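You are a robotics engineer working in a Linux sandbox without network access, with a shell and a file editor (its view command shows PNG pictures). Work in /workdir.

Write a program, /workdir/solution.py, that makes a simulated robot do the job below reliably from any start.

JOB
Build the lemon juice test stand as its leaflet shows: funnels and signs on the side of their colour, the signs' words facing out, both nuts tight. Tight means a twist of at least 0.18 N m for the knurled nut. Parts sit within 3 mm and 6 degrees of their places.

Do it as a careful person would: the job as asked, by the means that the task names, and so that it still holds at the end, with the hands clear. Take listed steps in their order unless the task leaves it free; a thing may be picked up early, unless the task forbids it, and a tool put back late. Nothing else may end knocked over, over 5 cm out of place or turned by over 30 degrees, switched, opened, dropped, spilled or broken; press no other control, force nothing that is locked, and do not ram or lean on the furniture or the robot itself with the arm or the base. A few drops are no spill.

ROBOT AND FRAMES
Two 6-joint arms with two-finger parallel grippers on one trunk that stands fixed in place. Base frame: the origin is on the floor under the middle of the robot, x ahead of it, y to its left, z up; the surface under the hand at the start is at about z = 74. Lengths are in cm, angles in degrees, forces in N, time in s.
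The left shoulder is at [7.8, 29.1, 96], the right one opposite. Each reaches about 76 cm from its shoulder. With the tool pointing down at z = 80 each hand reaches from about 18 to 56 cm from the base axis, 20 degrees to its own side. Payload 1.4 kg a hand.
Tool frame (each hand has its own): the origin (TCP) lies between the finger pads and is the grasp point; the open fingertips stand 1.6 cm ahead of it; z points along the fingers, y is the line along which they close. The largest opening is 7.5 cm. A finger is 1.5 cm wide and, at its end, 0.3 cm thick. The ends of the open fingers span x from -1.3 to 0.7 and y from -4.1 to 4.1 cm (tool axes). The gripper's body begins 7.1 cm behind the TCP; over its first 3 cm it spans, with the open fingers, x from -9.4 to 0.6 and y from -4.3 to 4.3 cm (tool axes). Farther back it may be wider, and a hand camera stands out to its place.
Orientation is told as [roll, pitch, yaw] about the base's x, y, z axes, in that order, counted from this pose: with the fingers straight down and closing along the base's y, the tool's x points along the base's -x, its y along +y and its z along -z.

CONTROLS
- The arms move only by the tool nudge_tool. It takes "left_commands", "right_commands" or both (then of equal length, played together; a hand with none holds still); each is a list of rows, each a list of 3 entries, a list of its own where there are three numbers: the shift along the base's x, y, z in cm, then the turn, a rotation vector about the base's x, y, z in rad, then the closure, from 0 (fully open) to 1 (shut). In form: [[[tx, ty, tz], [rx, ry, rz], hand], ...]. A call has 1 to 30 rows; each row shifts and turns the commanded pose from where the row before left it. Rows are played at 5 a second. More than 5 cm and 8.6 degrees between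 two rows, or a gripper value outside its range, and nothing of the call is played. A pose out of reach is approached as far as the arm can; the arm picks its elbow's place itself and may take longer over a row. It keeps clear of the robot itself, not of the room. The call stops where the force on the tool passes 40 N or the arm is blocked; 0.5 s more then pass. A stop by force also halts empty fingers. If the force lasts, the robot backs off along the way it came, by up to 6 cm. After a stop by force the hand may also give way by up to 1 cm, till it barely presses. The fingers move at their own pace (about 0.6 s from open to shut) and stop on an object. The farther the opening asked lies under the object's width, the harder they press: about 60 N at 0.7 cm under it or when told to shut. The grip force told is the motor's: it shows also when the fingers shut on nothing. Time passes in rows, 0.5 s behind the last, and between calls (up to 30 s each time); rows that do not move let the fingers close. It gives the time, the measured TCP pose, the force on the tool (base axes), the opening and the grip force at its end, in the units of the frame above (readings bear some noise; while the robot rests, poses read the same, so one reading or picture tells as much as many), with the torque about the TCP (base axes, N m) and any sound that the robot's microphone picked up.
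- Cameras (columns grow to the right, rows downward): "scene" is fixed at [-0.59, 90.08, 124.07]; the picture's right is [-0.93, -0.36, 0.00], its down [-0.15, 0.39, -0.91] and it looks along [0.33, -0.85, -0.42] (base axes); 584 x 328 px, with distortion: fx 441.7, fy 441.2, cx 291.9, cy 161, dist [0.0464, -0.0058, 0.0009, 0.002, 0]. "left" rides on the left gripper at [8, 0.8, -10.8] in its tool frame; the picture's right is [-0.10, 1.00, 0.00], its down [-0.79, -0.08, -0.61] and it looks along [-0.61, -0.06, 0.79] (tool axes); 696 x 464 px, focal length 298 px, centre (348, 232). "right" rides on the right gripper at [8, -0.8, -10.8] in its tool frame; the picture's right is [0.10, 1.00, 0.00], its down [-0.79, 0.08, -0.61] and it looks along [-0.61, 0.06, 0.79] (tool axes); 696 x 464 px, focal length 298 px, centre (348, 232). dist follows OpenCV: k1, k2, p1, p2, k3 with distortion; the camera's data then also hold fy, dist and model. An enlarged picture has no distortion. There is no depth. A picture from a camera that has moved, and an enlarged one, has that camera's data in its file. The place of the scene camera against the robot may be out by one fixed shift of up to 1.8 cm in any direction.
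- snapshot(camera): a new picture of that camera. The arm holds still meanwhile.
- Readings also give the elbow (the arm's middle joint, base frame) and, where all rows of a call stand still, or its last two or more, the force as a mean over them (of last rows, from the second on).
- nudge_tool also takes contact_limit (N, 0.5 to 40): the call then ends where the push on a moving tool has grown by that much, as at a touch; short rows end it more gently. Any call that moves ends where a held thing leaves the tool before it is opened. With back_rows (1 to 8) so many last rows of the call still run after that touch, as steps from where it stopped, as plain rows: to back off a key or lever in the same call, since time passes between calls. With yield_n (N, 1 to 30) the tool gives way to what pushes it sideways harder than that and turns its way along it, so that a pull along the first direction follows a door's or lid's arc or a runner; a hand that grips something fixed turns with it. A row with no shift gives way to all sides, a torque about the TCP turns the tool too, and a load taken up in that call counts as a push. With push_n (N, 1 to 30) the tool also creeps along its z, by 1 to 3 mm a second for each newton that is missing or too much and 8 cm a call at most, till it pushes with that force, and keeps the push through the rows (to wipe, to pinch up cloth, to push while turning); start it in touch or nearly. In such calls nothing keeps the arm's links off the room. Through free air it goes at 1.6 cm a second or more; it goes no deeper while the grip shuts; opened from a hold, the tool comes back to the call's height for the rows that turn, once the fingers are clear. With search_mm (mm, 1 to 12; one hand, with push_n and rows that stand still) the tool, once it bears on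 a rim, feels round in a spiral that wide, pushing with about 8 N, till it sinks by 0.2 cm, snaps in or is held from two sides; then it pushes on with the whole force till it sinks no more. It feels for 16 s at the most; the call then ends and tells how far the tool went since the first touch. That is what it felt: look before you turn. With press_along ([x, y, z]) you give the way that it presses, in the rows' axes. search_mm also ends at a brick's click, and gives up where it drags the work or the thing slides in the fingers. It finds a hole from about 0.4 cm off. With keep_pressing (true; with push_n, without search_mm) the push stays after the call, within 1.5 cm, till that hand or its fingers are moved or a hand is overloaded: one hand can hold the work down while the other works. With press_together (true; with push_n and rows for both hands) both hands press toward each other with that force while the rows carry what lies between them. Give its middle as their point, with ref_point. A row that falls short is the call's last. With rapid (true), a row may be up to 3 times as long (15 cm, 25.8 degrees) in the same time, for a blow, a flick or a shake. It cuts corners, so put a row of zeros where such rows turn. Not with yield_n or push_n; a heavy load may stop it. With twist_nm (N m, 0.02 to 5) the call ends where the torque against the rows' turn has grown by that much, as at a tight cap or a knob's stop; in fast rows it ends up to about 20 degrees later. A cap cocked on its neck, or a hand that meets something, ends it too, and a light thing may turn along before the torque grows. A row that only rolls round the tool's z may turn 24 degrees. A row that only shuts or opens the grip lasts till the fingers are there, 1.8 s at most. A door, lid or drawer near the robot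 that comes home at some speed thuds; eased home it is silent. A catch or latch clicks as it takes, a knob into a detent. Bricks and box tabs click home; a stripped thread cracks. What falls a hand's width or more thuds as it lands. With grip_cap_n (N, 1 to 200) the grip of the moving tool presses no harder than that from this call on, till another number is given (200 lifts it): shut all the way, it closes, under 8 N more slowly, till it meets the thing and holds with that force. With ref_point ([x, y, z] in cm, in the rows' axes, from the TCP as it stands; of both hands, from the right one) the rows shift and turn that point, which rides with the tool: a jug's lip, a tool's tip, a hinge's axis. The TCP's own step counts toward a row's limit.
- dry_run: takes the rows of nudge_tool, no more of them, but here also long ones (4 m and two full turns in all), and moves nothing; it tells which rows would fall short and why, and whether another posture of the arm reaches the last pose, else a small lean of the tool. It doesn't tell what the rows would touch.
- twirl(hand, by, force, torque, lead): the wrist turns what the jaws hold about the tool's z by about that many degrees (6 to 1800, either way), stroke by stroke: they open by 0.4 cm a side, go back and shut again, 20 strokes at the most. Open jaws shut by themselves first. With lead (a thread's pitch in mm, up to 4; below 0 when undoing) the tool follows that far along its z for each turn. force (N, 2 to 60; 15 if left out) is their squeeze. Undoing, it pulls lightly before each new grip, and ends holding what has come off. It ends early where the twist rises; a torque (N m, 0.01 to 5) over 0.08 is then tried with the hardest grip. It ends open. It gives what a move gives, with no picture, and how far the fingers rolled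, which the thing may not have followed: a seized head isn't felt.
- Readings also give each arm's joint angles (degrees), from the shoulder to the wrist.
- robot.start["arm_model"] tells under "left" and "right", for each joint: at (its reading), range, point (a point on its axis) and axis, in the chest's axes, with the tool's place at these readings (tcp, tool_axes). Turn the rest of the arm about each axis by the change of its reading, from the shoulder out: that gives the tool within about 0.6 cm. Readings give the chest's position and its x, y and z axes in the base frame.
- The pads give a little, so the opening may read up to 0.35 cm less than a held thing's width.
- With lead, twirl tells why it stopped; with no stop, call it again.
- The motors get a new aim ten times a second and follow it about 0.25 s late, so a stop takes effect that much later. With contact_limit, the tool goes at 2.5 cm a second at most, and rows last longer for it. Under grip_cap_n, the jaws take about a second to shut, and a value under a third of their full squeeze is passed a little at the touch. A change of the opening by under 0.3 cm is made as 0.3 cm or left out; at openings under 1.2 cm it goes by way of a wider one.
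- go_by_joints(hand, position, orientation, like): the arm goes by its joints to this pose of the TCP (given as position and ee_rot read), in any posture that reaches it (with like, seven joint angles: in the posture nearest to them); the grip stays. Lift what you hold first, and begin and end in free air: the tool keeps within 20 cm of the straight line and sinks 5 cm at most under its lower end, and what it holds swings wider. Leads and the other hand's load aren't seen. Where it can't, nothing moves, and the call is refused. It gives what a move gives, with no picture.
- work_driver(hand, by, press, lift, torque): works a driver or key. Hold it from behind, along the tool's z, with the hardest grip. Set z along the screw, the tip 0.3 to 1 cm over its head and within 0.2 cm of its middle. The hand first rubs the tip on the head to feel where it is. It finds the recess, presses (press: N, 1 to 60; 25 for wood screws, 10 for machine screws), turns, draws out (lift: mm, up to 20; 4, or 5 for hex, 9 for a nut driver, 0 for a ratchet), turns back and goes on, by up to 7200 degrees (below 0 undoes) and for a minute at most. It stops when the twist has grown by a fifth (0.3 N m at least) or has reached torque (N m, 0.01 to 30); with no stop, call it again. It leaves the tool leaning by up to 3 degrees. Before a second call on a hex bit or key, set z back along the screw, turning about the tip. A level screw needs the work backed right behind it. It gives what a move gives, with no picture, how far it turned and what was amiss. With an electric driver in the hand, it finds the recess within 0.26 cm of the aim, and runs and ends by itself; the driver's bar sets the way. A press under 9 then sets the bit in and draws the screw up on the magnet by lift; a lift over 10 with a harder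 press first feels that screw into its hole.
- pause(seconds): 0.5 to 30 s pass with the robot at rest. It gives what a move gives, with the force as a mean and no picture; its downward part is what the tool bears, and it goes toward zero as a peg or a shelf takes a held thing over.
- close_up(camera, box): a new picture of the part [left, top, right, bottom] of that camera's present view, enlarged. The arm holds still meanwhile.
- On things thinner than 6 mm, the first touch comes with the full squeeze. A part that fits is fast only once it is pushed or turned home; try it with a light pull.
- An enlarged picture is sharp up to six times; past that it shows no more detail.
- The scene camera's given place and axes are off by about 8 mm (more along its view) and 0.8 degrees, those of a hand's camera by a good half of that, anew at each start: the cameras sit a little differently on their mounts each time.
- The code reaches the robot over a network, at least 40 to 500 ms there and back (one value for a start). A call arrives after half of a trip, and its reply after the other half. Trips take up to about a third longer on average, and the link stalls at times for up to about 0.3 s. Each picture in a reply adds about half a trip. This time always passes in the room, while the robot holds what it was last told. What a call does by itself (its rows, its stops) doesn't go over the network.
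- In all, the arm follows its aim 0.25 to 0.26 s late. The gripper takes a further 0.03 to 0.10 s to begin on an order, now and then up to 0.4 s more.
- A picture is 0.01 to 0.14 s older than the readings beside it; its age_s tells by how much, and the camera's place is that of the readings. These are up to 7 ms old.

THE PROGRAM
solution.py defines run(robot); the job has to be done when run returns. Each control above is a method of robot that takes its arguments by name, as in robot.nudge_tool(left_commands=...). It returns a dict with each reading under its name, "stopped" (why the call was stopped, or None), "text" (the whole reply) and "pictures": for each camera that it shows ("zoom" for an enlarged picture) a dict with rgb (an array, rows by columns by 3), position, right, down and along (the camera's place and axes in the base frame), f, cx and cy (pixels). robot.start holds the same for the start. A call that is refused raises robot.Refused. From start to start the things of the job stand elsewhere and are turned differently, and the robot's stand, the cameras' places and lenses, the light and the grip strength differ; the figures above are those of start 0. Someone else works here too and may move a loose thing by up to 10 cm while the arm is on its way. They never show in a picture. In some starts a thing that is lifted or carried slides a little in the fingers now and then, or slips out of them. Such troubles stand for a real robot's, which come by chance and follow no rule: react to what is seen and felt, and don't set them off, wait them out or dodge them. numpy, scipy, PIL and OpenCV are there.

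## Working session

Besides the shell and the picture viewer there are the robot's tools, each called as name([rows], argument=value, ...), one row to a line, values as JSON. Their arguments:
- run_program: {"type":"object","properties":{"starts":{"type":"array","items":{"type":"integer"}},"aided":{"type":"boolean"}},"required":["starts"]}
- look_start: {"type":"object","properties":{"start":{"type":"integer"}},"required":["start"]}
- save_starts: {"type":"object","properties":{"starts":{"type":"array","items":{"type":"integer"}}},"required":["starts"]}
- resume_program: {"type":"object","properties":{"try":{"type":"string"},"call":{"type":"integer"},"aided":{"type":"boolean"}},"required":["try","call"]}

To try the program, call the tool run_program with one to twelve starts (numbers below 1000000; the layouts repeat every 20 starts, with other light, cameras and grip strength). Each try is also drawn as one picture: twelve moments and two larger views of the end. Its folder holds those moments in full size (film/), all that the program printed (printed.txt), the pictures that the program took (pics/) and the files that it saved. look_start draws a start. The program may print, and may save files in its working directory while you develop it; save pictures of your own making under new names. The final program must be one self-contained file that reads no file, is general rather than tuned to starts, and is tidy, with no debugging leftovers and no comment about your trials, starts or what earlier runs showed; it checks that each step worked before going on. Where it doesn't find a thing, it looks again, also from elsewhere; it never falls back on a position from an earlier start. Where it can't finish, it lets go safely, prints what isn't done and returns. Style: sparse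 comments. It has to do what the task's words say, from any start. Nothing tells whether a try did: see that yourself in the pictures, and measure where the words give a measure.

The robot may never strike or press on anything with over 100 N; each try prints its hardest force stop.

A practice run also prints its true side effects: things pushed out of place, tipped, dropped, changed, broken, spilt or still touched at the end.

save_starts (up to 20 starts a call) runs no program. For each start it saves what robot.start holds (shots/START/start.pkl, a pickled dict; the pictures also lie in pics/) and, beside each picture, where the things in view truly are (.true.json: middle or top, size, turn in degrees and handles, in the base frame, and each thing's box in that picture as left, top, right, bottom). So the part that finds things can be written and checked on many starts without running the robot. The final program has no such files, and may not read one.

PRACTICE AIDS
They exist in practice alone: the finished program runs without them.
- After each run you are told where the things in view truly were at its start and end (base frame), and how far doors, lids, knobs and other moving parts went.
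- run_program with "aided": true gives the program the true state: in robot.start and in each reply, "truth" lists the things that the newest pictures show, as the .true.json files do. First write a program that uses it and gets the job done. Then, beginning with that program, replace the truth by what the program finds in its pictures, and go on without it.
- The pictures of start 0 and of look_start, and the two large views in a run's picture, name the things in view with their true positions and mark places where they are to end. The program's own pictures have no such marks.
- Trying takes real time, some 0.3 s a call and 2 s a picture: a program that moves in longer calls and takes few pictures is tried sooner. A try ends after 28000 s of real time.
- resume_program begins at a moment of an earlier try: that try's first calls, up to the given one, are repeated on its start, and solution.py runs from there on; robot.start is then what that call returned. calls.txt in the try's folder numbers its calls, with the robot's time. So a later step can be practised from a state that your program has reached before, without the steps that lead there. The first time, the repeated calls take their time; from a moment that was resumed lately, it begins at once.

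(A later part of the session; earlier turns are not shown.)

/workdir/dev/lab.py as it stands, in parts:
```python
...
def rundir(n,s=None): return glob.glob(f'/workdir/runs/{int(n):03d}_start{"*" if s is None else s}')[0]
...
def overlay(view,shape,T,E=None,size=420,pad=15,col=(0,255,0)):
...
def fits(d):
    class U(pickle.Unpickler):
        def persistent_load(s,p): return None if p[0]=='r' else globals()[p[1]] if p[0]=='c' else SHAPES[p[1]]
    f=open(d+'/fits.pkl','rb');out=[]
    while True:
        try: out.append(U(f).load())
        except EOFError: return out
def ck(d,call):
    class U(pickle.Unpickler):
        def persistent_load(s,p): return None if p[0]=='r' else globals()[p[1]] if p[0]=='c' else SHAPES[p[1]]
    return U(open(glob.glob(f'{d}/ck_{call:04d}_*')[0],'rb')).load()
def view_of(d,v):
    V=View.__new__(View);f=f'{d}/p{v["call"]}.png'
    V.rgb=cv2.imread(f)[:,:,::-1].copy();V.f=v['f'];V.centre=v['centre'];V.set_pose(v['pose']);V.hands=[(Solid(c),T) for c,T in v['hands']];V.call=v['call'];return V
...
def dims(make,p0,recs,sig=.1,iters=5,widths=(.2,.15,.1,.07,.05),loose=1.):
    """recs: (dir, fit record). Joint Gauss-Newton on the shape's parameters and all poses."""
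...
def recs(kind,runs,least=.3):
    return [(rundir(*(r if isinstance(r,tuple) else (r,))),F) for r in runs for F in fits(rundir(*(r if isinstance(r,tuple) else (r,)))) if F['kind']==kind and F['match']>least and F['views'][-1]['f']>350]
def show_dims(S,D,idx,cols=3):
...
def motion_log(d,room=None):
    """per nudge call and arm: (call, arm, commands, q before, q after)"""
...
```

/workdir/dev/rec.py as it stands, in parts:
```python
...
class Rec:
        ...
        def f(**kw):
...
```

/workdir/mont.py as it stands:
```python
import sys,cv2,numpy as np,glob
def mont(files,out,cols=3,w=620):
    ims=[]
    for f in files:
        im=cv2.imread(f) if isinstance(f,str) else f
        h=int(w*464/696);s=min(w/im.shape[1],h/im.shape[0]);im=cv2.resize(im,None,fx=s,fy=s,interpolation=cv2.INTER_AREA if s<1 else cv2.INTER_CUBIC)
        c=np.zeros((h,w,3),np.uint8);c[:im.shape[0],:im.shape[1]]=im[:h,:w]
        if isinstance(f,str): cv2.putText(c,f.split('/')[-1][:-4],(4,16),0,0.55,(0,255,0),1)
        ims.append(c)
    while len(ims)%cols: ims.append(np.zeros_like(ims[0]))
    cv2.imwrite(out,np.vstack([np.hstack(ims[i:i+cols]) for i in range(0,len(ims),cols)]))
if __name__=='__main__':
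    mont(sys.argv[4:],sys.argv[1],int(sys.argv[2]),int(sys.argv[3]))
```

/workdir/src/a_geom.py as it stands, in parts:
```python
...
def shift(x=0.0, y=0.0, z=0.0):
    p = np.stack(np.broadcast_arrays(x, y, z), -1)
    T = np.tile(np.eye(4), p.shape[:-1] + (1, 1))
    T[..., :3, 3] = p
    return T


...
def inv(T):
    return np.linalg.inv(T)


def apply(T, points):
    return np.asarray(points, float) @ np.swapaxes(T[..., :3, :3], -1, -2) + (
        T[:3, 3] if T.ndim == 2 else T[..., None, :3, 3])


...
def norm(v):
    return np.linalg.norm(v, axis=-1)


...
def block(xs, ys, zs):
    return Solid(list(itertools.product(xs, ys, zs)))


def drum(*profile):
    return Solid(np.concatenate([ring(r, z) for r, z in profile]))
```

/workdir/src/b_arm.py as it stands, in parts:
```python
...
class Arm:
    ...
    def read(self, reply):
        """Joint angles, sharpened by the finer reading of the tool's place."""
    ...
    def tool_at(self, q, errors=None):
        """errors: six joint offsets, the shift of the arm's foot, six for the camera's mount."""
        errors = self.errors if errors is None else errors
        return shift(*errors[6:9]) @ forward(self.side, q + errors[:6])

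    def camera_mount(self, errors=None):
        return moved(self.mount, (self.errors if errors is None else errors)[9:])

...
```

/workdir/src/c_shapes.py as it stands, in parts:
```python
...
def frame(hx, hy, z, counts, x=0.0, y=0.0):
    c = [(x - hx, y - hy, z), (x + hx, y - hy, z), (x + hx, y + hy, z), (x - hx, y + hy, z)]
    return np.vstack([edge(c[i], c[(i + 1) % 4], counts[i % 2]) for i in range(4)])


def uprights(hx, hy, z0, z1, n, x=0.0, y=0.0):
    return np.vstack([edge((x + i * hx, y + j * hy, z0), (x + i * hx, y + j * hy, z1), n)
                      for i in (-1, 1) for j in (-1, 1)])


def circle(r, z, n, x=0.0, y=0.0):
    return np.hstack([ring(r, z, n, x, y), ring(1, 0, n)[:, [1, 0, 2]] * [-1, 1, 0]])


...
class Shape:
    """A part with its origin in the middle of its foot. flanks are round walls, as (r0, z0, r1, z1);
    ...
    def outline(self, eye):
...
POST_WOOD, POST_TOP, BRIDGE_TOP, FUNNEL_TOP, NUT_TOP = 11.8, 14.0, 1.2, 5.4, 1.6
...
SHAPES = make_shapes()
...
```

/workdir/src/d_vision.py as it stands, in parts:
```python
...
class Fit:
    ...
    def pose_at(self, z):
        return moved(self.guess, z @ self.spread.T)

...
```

View /workdir/v/a.png

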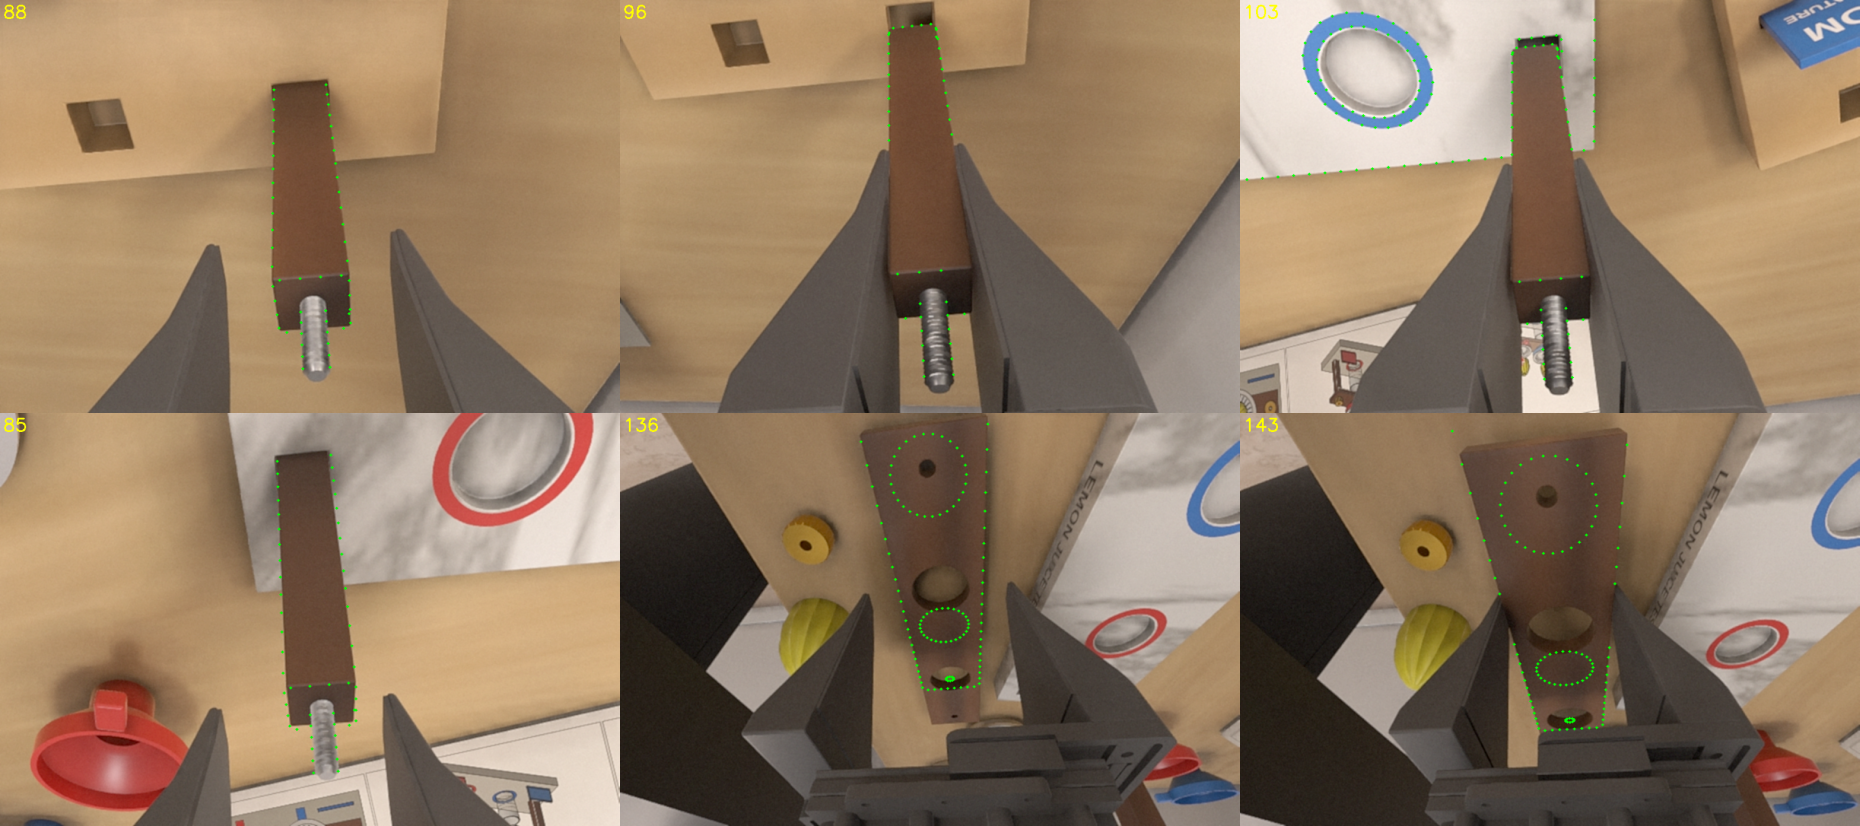

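```bash
cd /workdir && cat > /tmp/b1.py <<'E'
exec(open('/workdir/dev/lab.py').read())
for run,base in((22,60),(24,None)):
    d=rundir(run);room=ck(d,int(sorted(glob.glob(d+'/ck_*'))[0].split('ck_')[1][:4]));st=ck(rundir(19),49)
    for a in st.arms: a.gain,a.bias=np.ones(6),np.zeros(6)
    M=motion_log(d,st);a=st.arms[0]
    calls=np.array([m[0] for m in M if m[1] is a]);MM=[m for m in M if m[1] is a]
    prev=None
    for F in fits(d):
        if F['kind']!='slab': continue
        v=F['views'][-1];m=MM[np.searchsorted(calls,v['call'])-1];q=m[4];lead=m[2][-1]-q
        rel=inv(v['pose'])@F['pose']   # slab in camera
        T=a.tool_at(q)@a.camera_mount()@rel
        tcp=a.tool_at(q)[:3,3]
        if prev is not None and norm(tcp-prev[3])<4:
            p=apply(inv(prev[0]),tcp-[0,0,5]);dd=apply(T,p)-apply(prev[0],p);r=tcp[:2]-[6,30];lat=np.cross(r,dd[:2])/norm(r)**2
            print(run,v['call'],'dq1 %.2f lead %.2f->%.2f  read-true %.2f  radial %.2f z %.2f'%(q[0]-prev[1][0],prev[2][0],lead[0],np.degrees(lat),r@dd[:2]/norm(r),dd[2]),(lead-prev[2])[1:].round(1))
        prev=T,q,lead,tcp
E
python3 /tmp/b1.py 2>&1 | grep -v Warn
```

```text
  p=apply(inv(prev[0]),tcp-[0,0,5]);dd=apply(T,p)-apply(prev[0],p);r=tcp[:2]-[6,30];lat=np.cross(r,dd[:2])/norm(r)**2
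22 69 dq1 -0.19 lead -0.46->-0.06  read-true 0.04  radial 0.01 z 0.11 [-1.2 -1.4  1.6  1.6  0.9]
22 82 dq1 0.21 lead -0.06->-0.00  read-true 0.11  radial -0.08 z -0.20 [2.1 1.9 1.2 0.4 0.1]
22 108 dq1 -0.05 lead -0.55->-0.10  read-true 0.00  radial -0.07 z -0.12 [ 1.8 -1.4  1.6 -1.3 -1. ]
22 121 dq1 -0.38 lead -0.10->-0.07  read-true 0.05  radial 0.02 z -0.02 [-0.3 -0.1  0.5 -0.   0.1]
22 137 dq1 -0.02 lead -0.07->0.06  read-true 0.03  radial -0.00 z 0.02 [ 0.1 -0.  -0.5  0.4  0. ]
22 145 dq1 -0.00 lead 0.06->-0.09  read-true -0.07  radial -0.14 z -0.14 [ 2.1  1.7  1.8 -0.1  0. ]
22 178 dq1 0.22 lead -0.62->-0.11  read-true 0.19  radial 0.09 z 0.08 [-1.4  1.4 -1.1  1.2  1.1]
22 193 dq1 0.01 lead -0.11->0.04  read-true -0.02  radial -0.05 z -0.01 [ 0.  -0.1 -0.1  0.2 -0. ]
22 207 dq1 0.07 lead 0.04->-0.02  read-true 0.11  radial -0.04 z -0.03 [ 0.1 -0.6  0.6 -0.3 -0. ]
22 224 dq1 -0.02 lead -0.02->0.04  read-true -0.08  radial -0.23 z -0.25 [ 0.1  1.  -0.6  0.4  0. ]
22 240 dq1 0.42 lead 0.04->0.02  read-true 0.12  radial 0.28 z 0.23 [-0.2 -0.3 -0.2 -0.3  0. ]
22 247 dq1 -0.11 lead 0.02->0.11  read-true -0.16  radial -0.02 z -0.14 [ 2.   1.4 -0.   0.  -0.1]
22 272 dq1 0.26 lead -0.55->-0.10  read-true 0.35  radial -0.06 z -0.02 [-1.2 -1.4  1.4 -0.6 -0.9]
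22 284 dq1 0.09 lead -0.10->0.04  read-true 0.06  radial -0.05 z -0.16 [2.1 1.3 0.1 0.  0.1]
22 307 dq1 0.36 lead -0.44->-0.11  read-true 0.32  radial 0.01 z 0.03 [-1.6 -0.1  1.5  0.7  0.5]
22 317 dq1 -0.03 lead -0.11->0.04  read-true -0.16  radial -0.09 z -0.24 [2.7 1.6 0.9 0.5 0.2]
22 342 dq1 -0.10 lead -0.81->-0.14  read-true 0.14  radial -0.04 z -0.01 [-2.  -0.4  0.8  0.6  1.3]
22 358 dq1 0.12 lead -0.14->-0.22  read-true 0.09  radial 0.03 z 0.02 [-0.2 -0.1  0.1 -0.1 -0.1]
22 364 dq1 0.14 lead -0.22->-0.00  read-true 0.13  radial -0.03 z -0.19 [ 2.8  1.4  0.  -0.4  0. ]
24 67 dq1 0.29 lead -0.44->0.11  read-true 0.28  radial 0.02 z 0.07 [-1.4 -0.5  0.2  1.   0.7]
24 81 dq1 -0.15 lead 0.11->0.00  read-true -0.25  radial -0.07 z -0.19 [ 3.2  2.   0.8  0.1 -0. ]
24 103 dq1 0.32 lead -0.32->-0.00  read-true 0.42  radial 0.03 z 0.07 [-1.7 -1.   1.2 -0.9  0.6]
24 110 dq1 -0.22 lead -0.00->0.04  read-true -0.23  radial -0.04 z -0.15 [ 2.5  1.5  0.   0.  -0. ]
24 115 dq1 -0.04 lead 0.04->0.04  read-true -0.01  radial 0.06 z 0.19 [-2.6 -1.6  0.1  0.1 -0. ]
24 129 dq1 -0.12 lead 0.04->0.08  read-true -0.03  radial -0.06 z -0.23 [ 2.7  1.7  0.  -0.   0.1]
```

```bash
cd /workdir && cat > /tmp/d1.py <<'E'
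exec(open('/workdir/dev/lab.py').read())
def post(hw,ht,zf,rs,rt,zt):
    return Shape([block((-0.9, 0.9), (-0.9, 0.9), (0, POST_WOOD)), drum((0.3, POST_WOOD), (0.3, POST_TOP-.2),(.15,POST_TOP))],
        [uprights(hw,hw, 0.1, POST_WOOD, 16), frame(ht,ht, POST_WOOD, (4, 4)), frame(0.9, 0.9, 0.1+0*zf, (5, 5)),circle(rt,zt,10)],None,[(rs, POST_WOOD, rs, POST_TOP-.2)], 90)
R=[r for r in recs('post',[22,24],.7)]
S,D=dims(post,dict(hw=.9,ht=.9,zf=.1,rs=.3,rt=.2,zt=14),R,loose=2)
print([ (f.pose_at(f.z)[:3,3]-f.guess[:3,3]).round(2).tolist() for f in D][::3])
ims=[]
for i in (2,17,20):
    v=D[i].views[0];T=D[i].pose_at(D[i].z);E=S.outline(apply(inv(T),v.eye));ims+=[overlay(v,S,T,E[E[:,2]>10.5]),overlay(v,S,T,E[E[:,2]<2])]
mont(ims,'v/a.png',3,620)
E
python3 /tmp/d1.py
```

```text
{'hw': (0.897, 0.002), 'ht': (0.895, 0.005), 'zf': (0.1, 0.1), 'rs': (0.293, 0.002), 'rt': (0.203, 0.003), 'zt': (14.045, 0.006)} [0.83 0.78 0.86 0.81 0.81 0.79 0.87 0.82 0.86 0.66 0.66 0.65 0.61 0.72 0.84 0.84 0.77 0.86 0.82 0.79 0.83 0.8  0.91 0.92 0.91 0.9  0.95 0.91 0.93 0.83]
[[-0.05, -0.0, 0.01], [-0.02, -0.0, 0.02], [-0.06, 0.0, 0.02], [0.02, 0.01, -0.07], [0.0, 0.01, -0.01], [-0.06, -0.01, 0.0], [0.0, -0.01, -0.01], [-0.06, -0.01, 0.01], [-0.02, 0.01, 0.05], [-0.02, 0.0, 0.04]]
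```

View /workdir/v/a.png

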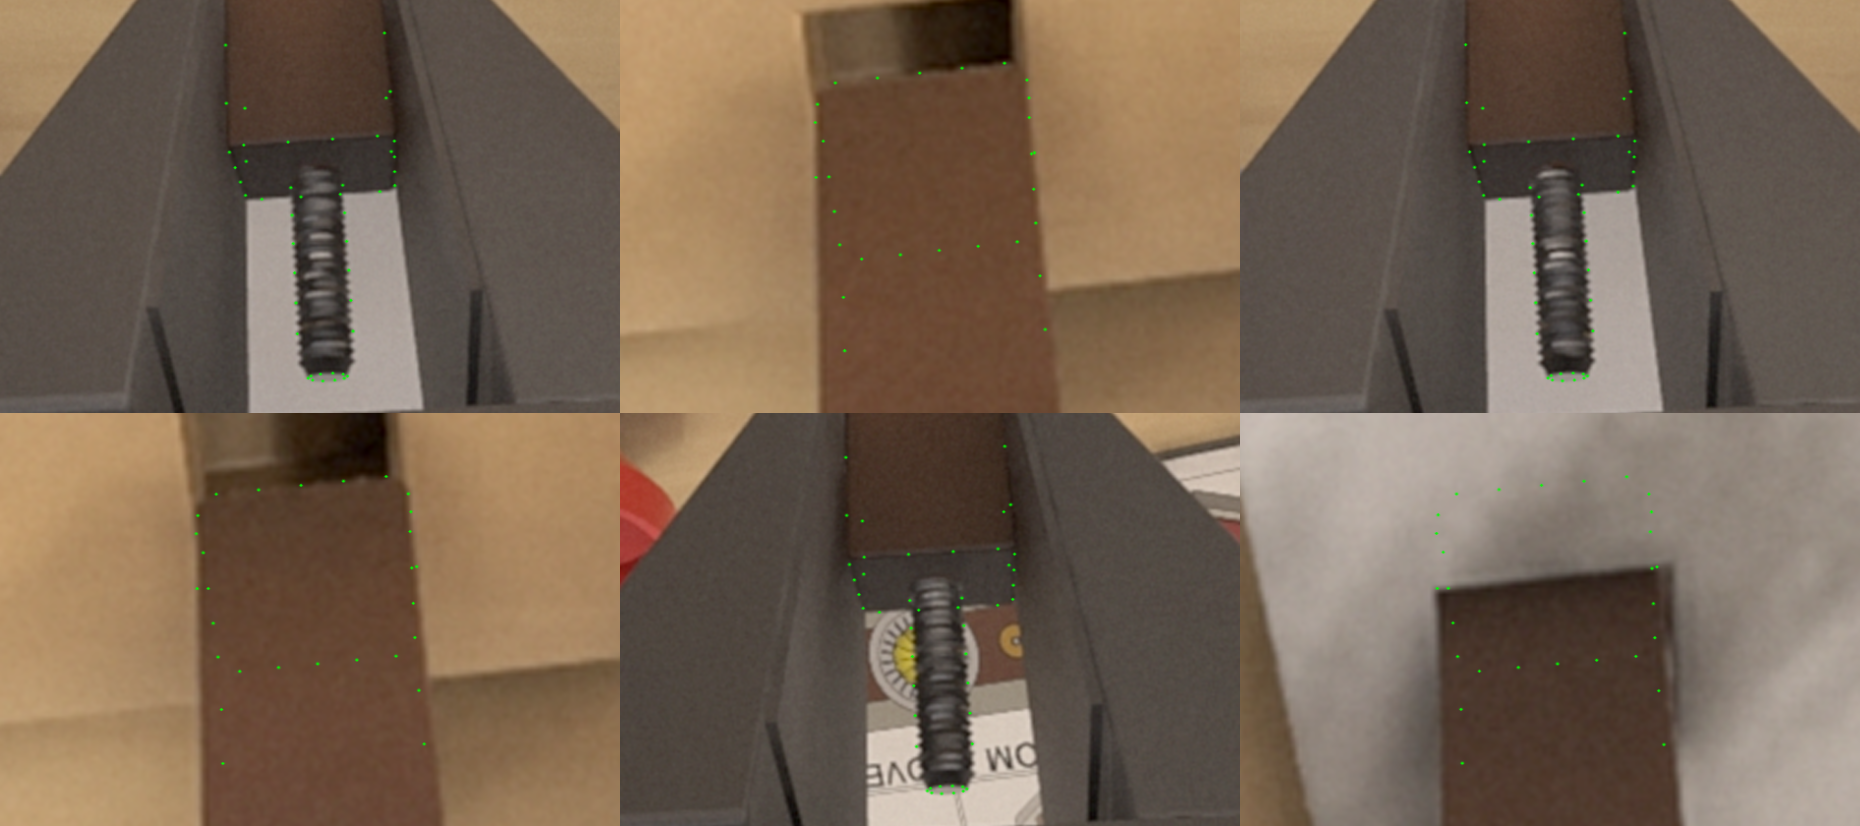

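```bash
cd /workdir && cat > /tmp/d2.py <<'E'
exec(open('/workdir/dev/lab.py').read())
def nut(rt,rh,rb,rf):
    return Shape([drum((1.27, 0), (1.27, NUT_TOP))],[circle(rt, NUT_TOP, 36), circle(rh, NUT_TOP, 20), circle(rb, 0, 36)],None,[(rf, 0, rf, NUT_TOP)])
Sn,Dn=dims(nut,dict(rt=1.24,rh=.345,rb=1.25,rf=1.27),recs('nut',[23],.5))
def bridge(hx,hy,R,X,r,x):
    return Shape([block((-14.2, 14.2), (-2.8, 2.8), (0, BRIDGE_TOP))],[frame(hx,hy, z, (30, 8)) for z in (0, BRIDGE_TOP)]+[circle(r_, BRIDGE_TOP, n, s * x_, 0) for s in (-1,1) for r_, x_, n in ((R,X, 28), (r,x, 10))],None)
Sb,Db=dims(bridge,dict(hx=14.2,hy=2.8,R=1.85,X=5.2,r=.37,x=12.5),recs('bridge',[22],.6),sig=.06)
G=recs('glass',[22],.5)
ims=[overlay(D[i].views[0],S,D[i].pose_at(D[i].z)) for S,D,i in((Sn,Dn,0),(Sn,Dn,2),(Sb,Db,0))]
for i in (0,2,len(G)-1):
    d,F=G[i];ims.append(overlay(view_of(d,F['views'][-1]),SHAPES['glass'],F['pose']))
mont(ims,'v/a.png',3,620)
E
python3 /tmp/d2.py
```

```text
{'rt': (1.238, 0.005), 'rh': (0.349, 0.003), 'rb': (1.221, 0.008), 'rf': (1.312, 0.012)} [0.82 0.84 0.76 0.81 0.81 0.8  0.79 0.95]
{'hx': (14.2, 0.06), 'hy': (2.8, 0.06), 'R': (1.85, 0.06), 'X': (5.2, 0.06), 'r': (0.37, 0.06), 'x': (12.5, 0.06)} []Traceback (most recent call last):
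  File "/tmp/d2.py", line 9, in <module>
    ims=[overlay(D[i].views[0],S,D[i].pose_at(D[i].z)) for S,D,i in((Sn,Dn,0),(Sn,Dn,2),(Sb,Db,0))]
                 ~^^^
IndexError: list index out of range
```

View /workdir/v/a.png

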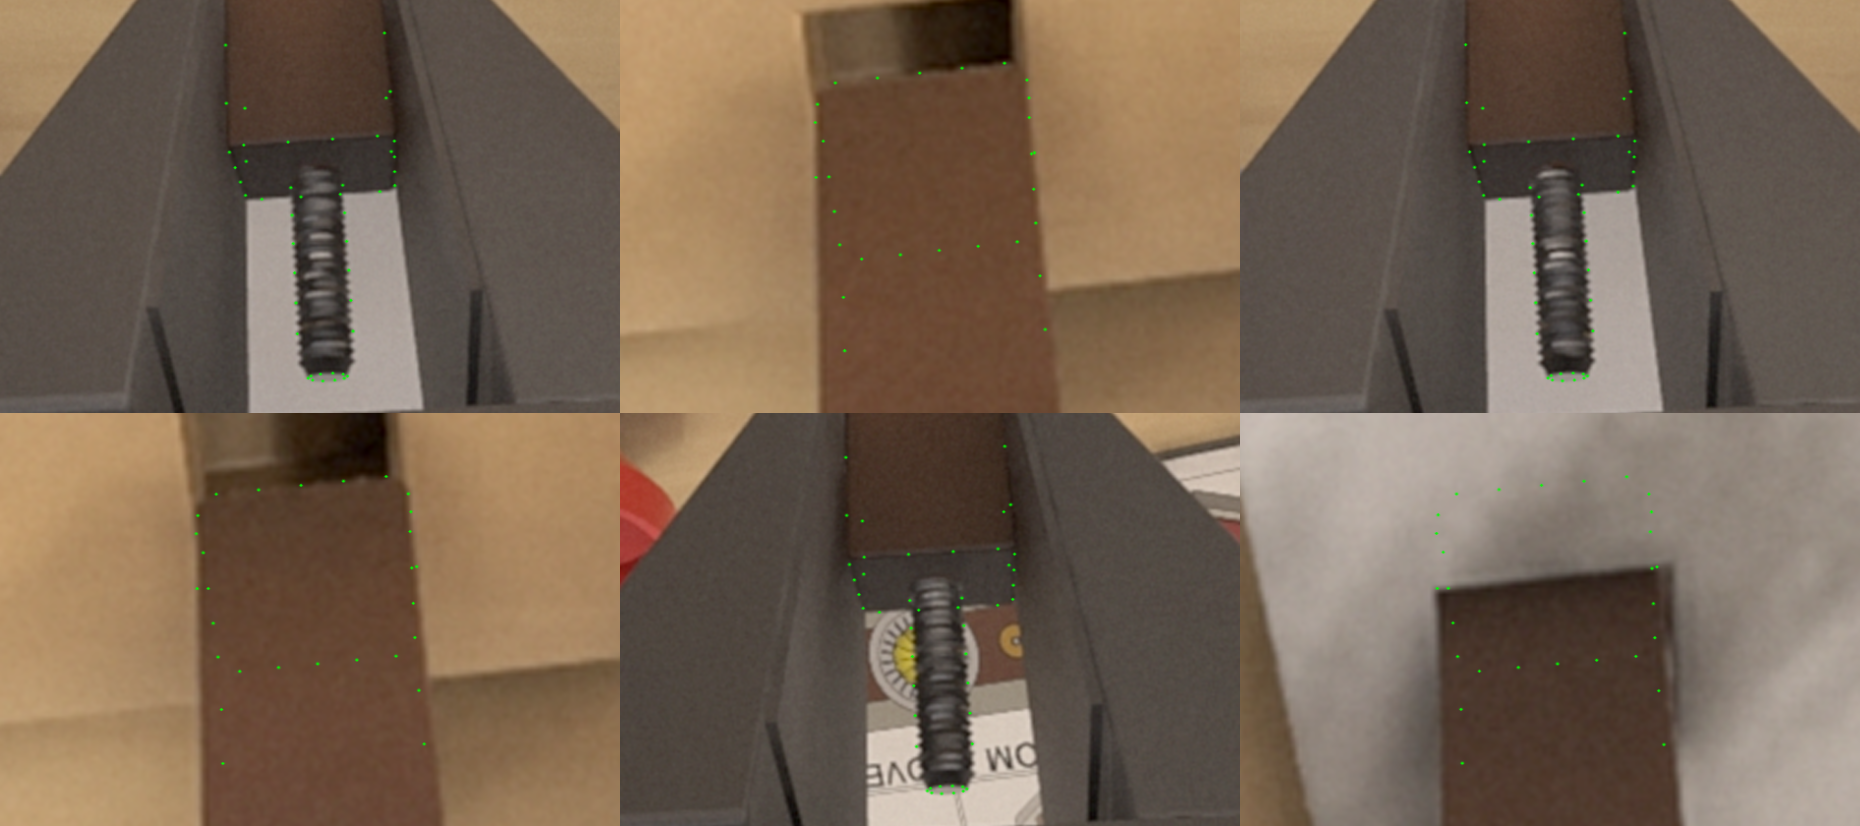

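```bash
cd /workdir && sed -i "s/ and F\['views'\]\[-1\]\['f'\]>350\]/]/" dev/lab.py && python3 /tmp/d2.py
```

```text
{'rt': (1.238, 0.005), 'rh': (0.349, 0.003), 'rb': (1.221, 0.008), 'rf': (1.312, 0.012)} [0.82 0.84 0.76 0.81 0.81 0.8  0.79 0.95]
{'hx': (14.178, 0.04), 'hy': (2.771, 0.007), 'R': (1.896, 0.005), 'X': (5.186, 0.012), 'r': (0.323, 0.016), 'x': (12.496, 0.036)} [0.88 0.9  0.81 0.86 0.85 0.81 0.69]
```

View /workdir/v/a.png

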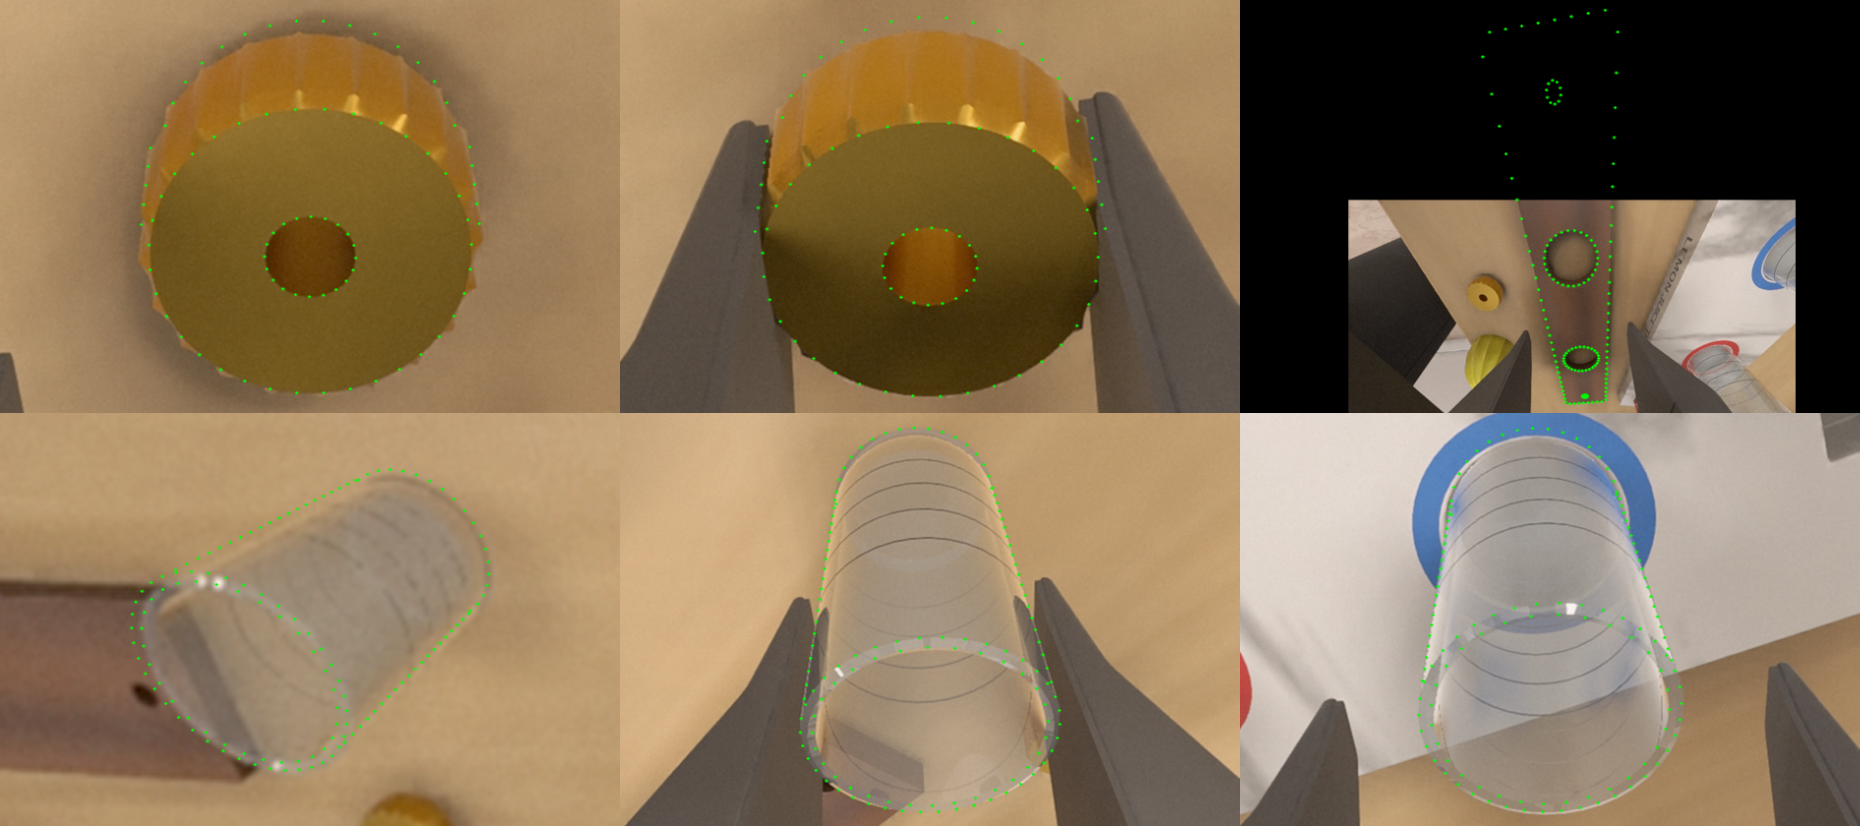

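```bash
cd /workdir && cat > /tmp/d2.py <<'E'
exec(open('/workdir/dev/lab.py').read())
def nut(rt,rh,zb,rf):
    return Shape([drum((1.25, .3), (1.25, NUT_TOP))],[circle(rt, NUT_TOP, 36), circle(rh, NUT_TOP, 20), circle(1.25, zb, 36)],None,[(rf, .3, rf, NUT_TOP)])
Sn,Dn=dims(nut,dict(rt=1.24,rh=.345,zb=.3,rf=1.27),recs('nut',[23],.5))
def glass(ri,r0,z1,dz):
    r=lambda z:r0+(2.2-r0)*z/7.6
    return Shape([drum((1.8, 0), (2.15, 7.6))],[circle(2.2, 7.6, 40), circle(ri, 7.6, 30), circle(r0, 0, 36)]+[circle(r(z1+k*dz),z1+k*dz,24) for k in range(4)],None,[(r0, 0, 2.2, 7.6)])
G=[g for g in recs('glass',[22],.5) if g[1]['views'][-1]['f']>400]
for z1,dz in((1.5,1.),(1.7,1.0),(1.6,1.1)):
    Sg,Dg=dims(glass,dict(ri=2.04,r0=1.87,z1=z1,dz=dz),G[::2],sig=.3,widths=(.25,.2,.15,.1,.07,.05),loose=2)
ims=[overlay(D[i].views[0],S,D[i].pose_at(D[i].z)) for S,D,i in((Sn,Dn,0),(Sn,Dn,2),(Sg,Dg,0),(Sg,Dg,1),(Sg,Dg,3),(Sg,Dg,-1))]
mont(ims,'v/a.png',3,500)
E
python3 /tmp/d2.py
```

```text
{'rt': (1.239, 0.005), 'rh': (0.349, 0.003), 'zb': (0.273, 0.015), 'rf': (1.318, 0.014)} [0.85 0.93 0.89 0.92 0.93 0.92 0.92 0.95]
{'ri': (2.102, 0.005), 'r0': (1.885, 0.005), 'z1': (1.568, 0.013), 'dz': (1.036, 0.005)} [0.7  0.67 0.64 0.65 0.68 0.61 0.68 0.66 0.67]
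{'ri': (2.1, 0.005), 'r0': (1.879, 0.006), 'z1': (1.671, 0.013), 'dz': (1.005, 0.005)} [0.69 0.68 0.63 0.62 0.67 0.63 0.68 0.65 0.65]
{'ri': (2.097, 0.005), 'r0': (1.88, 0.005), 'z1': (1.666, 0.013), 'dz': (1.034, 0.005)} [0.7  0.69 0.63 0.62 0.62 0.65 0.69 0.65 0.66]
```

View /workdir/v/a.png

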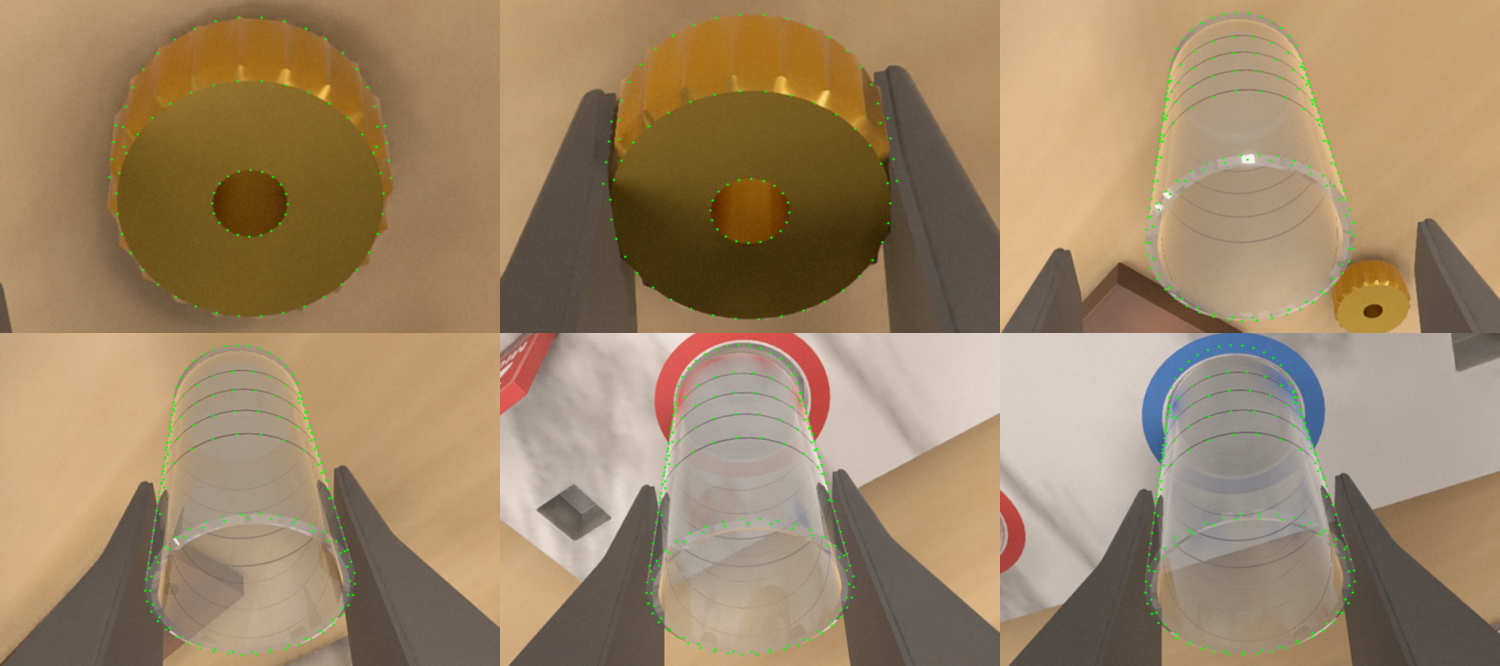

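```bash
cd /workdir && cat > /tmp/d2.py <<'E'
exec(open('/workdir/dev/lab.py').read())
def glass(ri,r0,z1,dz,zt):
    r=lambda z:r0+(2.2-r0)*z/7.6
    return Shape([drum((1.75, 0), (2.05, 7.6))],[circle(2.2, zt, 60), circle(ri, zt, 60), circle(r0, 0, 36)]+[circle(r(z1+k*dz),z1+k*dz,24) for k in range(4)],None,[(r0, 0, 2.2, 7.6)])
G=[g for g in recs('glass',[22],.5) if g[1]['views'][-1]['f']>400]
G=[G[i] for i in (0,1,2,len(G)-7,len(G)-6,len(G)-5)]
best=None
for k in (0,.02,.04):
  for z1,dz in((1.6,1.),(2.,1.0),(1.8,1.1)):
    G2=[]
    for d,F in G:
        F=dict(F);eye=F['views'][-1]['pose'][:3,3];F['pose']=shift(*(k*(apply(F['pose'],[0,0,7])-eye)))@F['pose'];F['spread']=np.diag([.2,.2,.2,1,1,0]);G2.append((d,F))
    Sg,Dg=dims(glass,dict(ri=2.0,r0=1.9,z1=z1,dz=dz,zt=7.6),G2,sig=.3,widths=(.15,.1,.07,.05,.05))
    if (k,z1)==(.02,2.): keep=Sg,Dg
Sg,Dg=keep
mont([overlay(Dg[i].views[0],Sg,Dg[i].pose_at(Dg[i].z),size=800)[:,250:950] for i in (0,2,3)],'v/a.png',3,600)
E
python3 /tmp/d2.py
```

```text
{'ri': (1.946, 0.003), 'r0': (1.872, 0.006), 'z1': (1.54, 0.019), 'dz': (1.046, 0.007), 'zt': (7.571, 0.029)} [0.75 0.75 0.75 0.7  0.72 0.74]
{'ri': (1.946, 0.003), 'r0': (1.871, 0.006), 'z1': (1.666, 0.019), 'dz': (1.038, 0.006), 'zt': (7.583, 0.029)} [0.75 0.75 0.76 0.71 0.73 0.75]
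{'ri': (1.946, 0.003), 'r0': (1.871, 0.006), 'z1': (1.665, 0.019), 'dz': (1.038, 0.006), 'zt': (7.582, 0.029)} [0.75 0.75 0.76 0.71 0.73 0.75]
{'ri': (2.0, 0.3), 'r0': (1.937, 0.007), 'z1': (1.269, 0.019), 'dz': (1.072, 0.008), 'zt': (7.369, 0.037)} [0.78 0.79 0.79 0.74 0.77 0.77]
{'ri': (2.0, 0.3), 'r0': (1.936, 0.008), 'z1': (2.235, 0.024), 'dz': (0.752, 0.007), 'zt': (7.375, 0.037)} [0.72 0.69 0.69 0.67 0.68 0.67]
{'ri': (2.0, 0.3), 'r0': (1.94, 0.007), 'z1': (1.259, 0.02), 'dz': (1.108, 0.012), 'zt': (7.383, 0.037)} [0.71 0.7  0.69 0.67 0.68 0.68]
{'ri': (1.976, 0.005), 'r0': (1.965, 0.007), 'z1': (1.295, 0.019), 'dz': (1.091, 0.008), 'zt': (7.477, 0.036)} [0.7  0.73 0.7  0.68 0.71 0.71]
{'ri': (1.976, 0.005), 'r0': (1.966, 0.008), 'z1': (2.293, 0.023), 'dz': (0.974, 0.012), 'zt': (7.489, 0.036)} [0.63 0.61 0.6  0.6  0.61 0.61]
{'ri': (1.979, 0.005), 'r0': (1.967, 0.008), 'z1': (2.288, 0.023), 'dz': (0.983, 0.011), 'zt': (7.491, 0.036)} [0.63 0.61 0.61 0.6  0.61 0.61]
```

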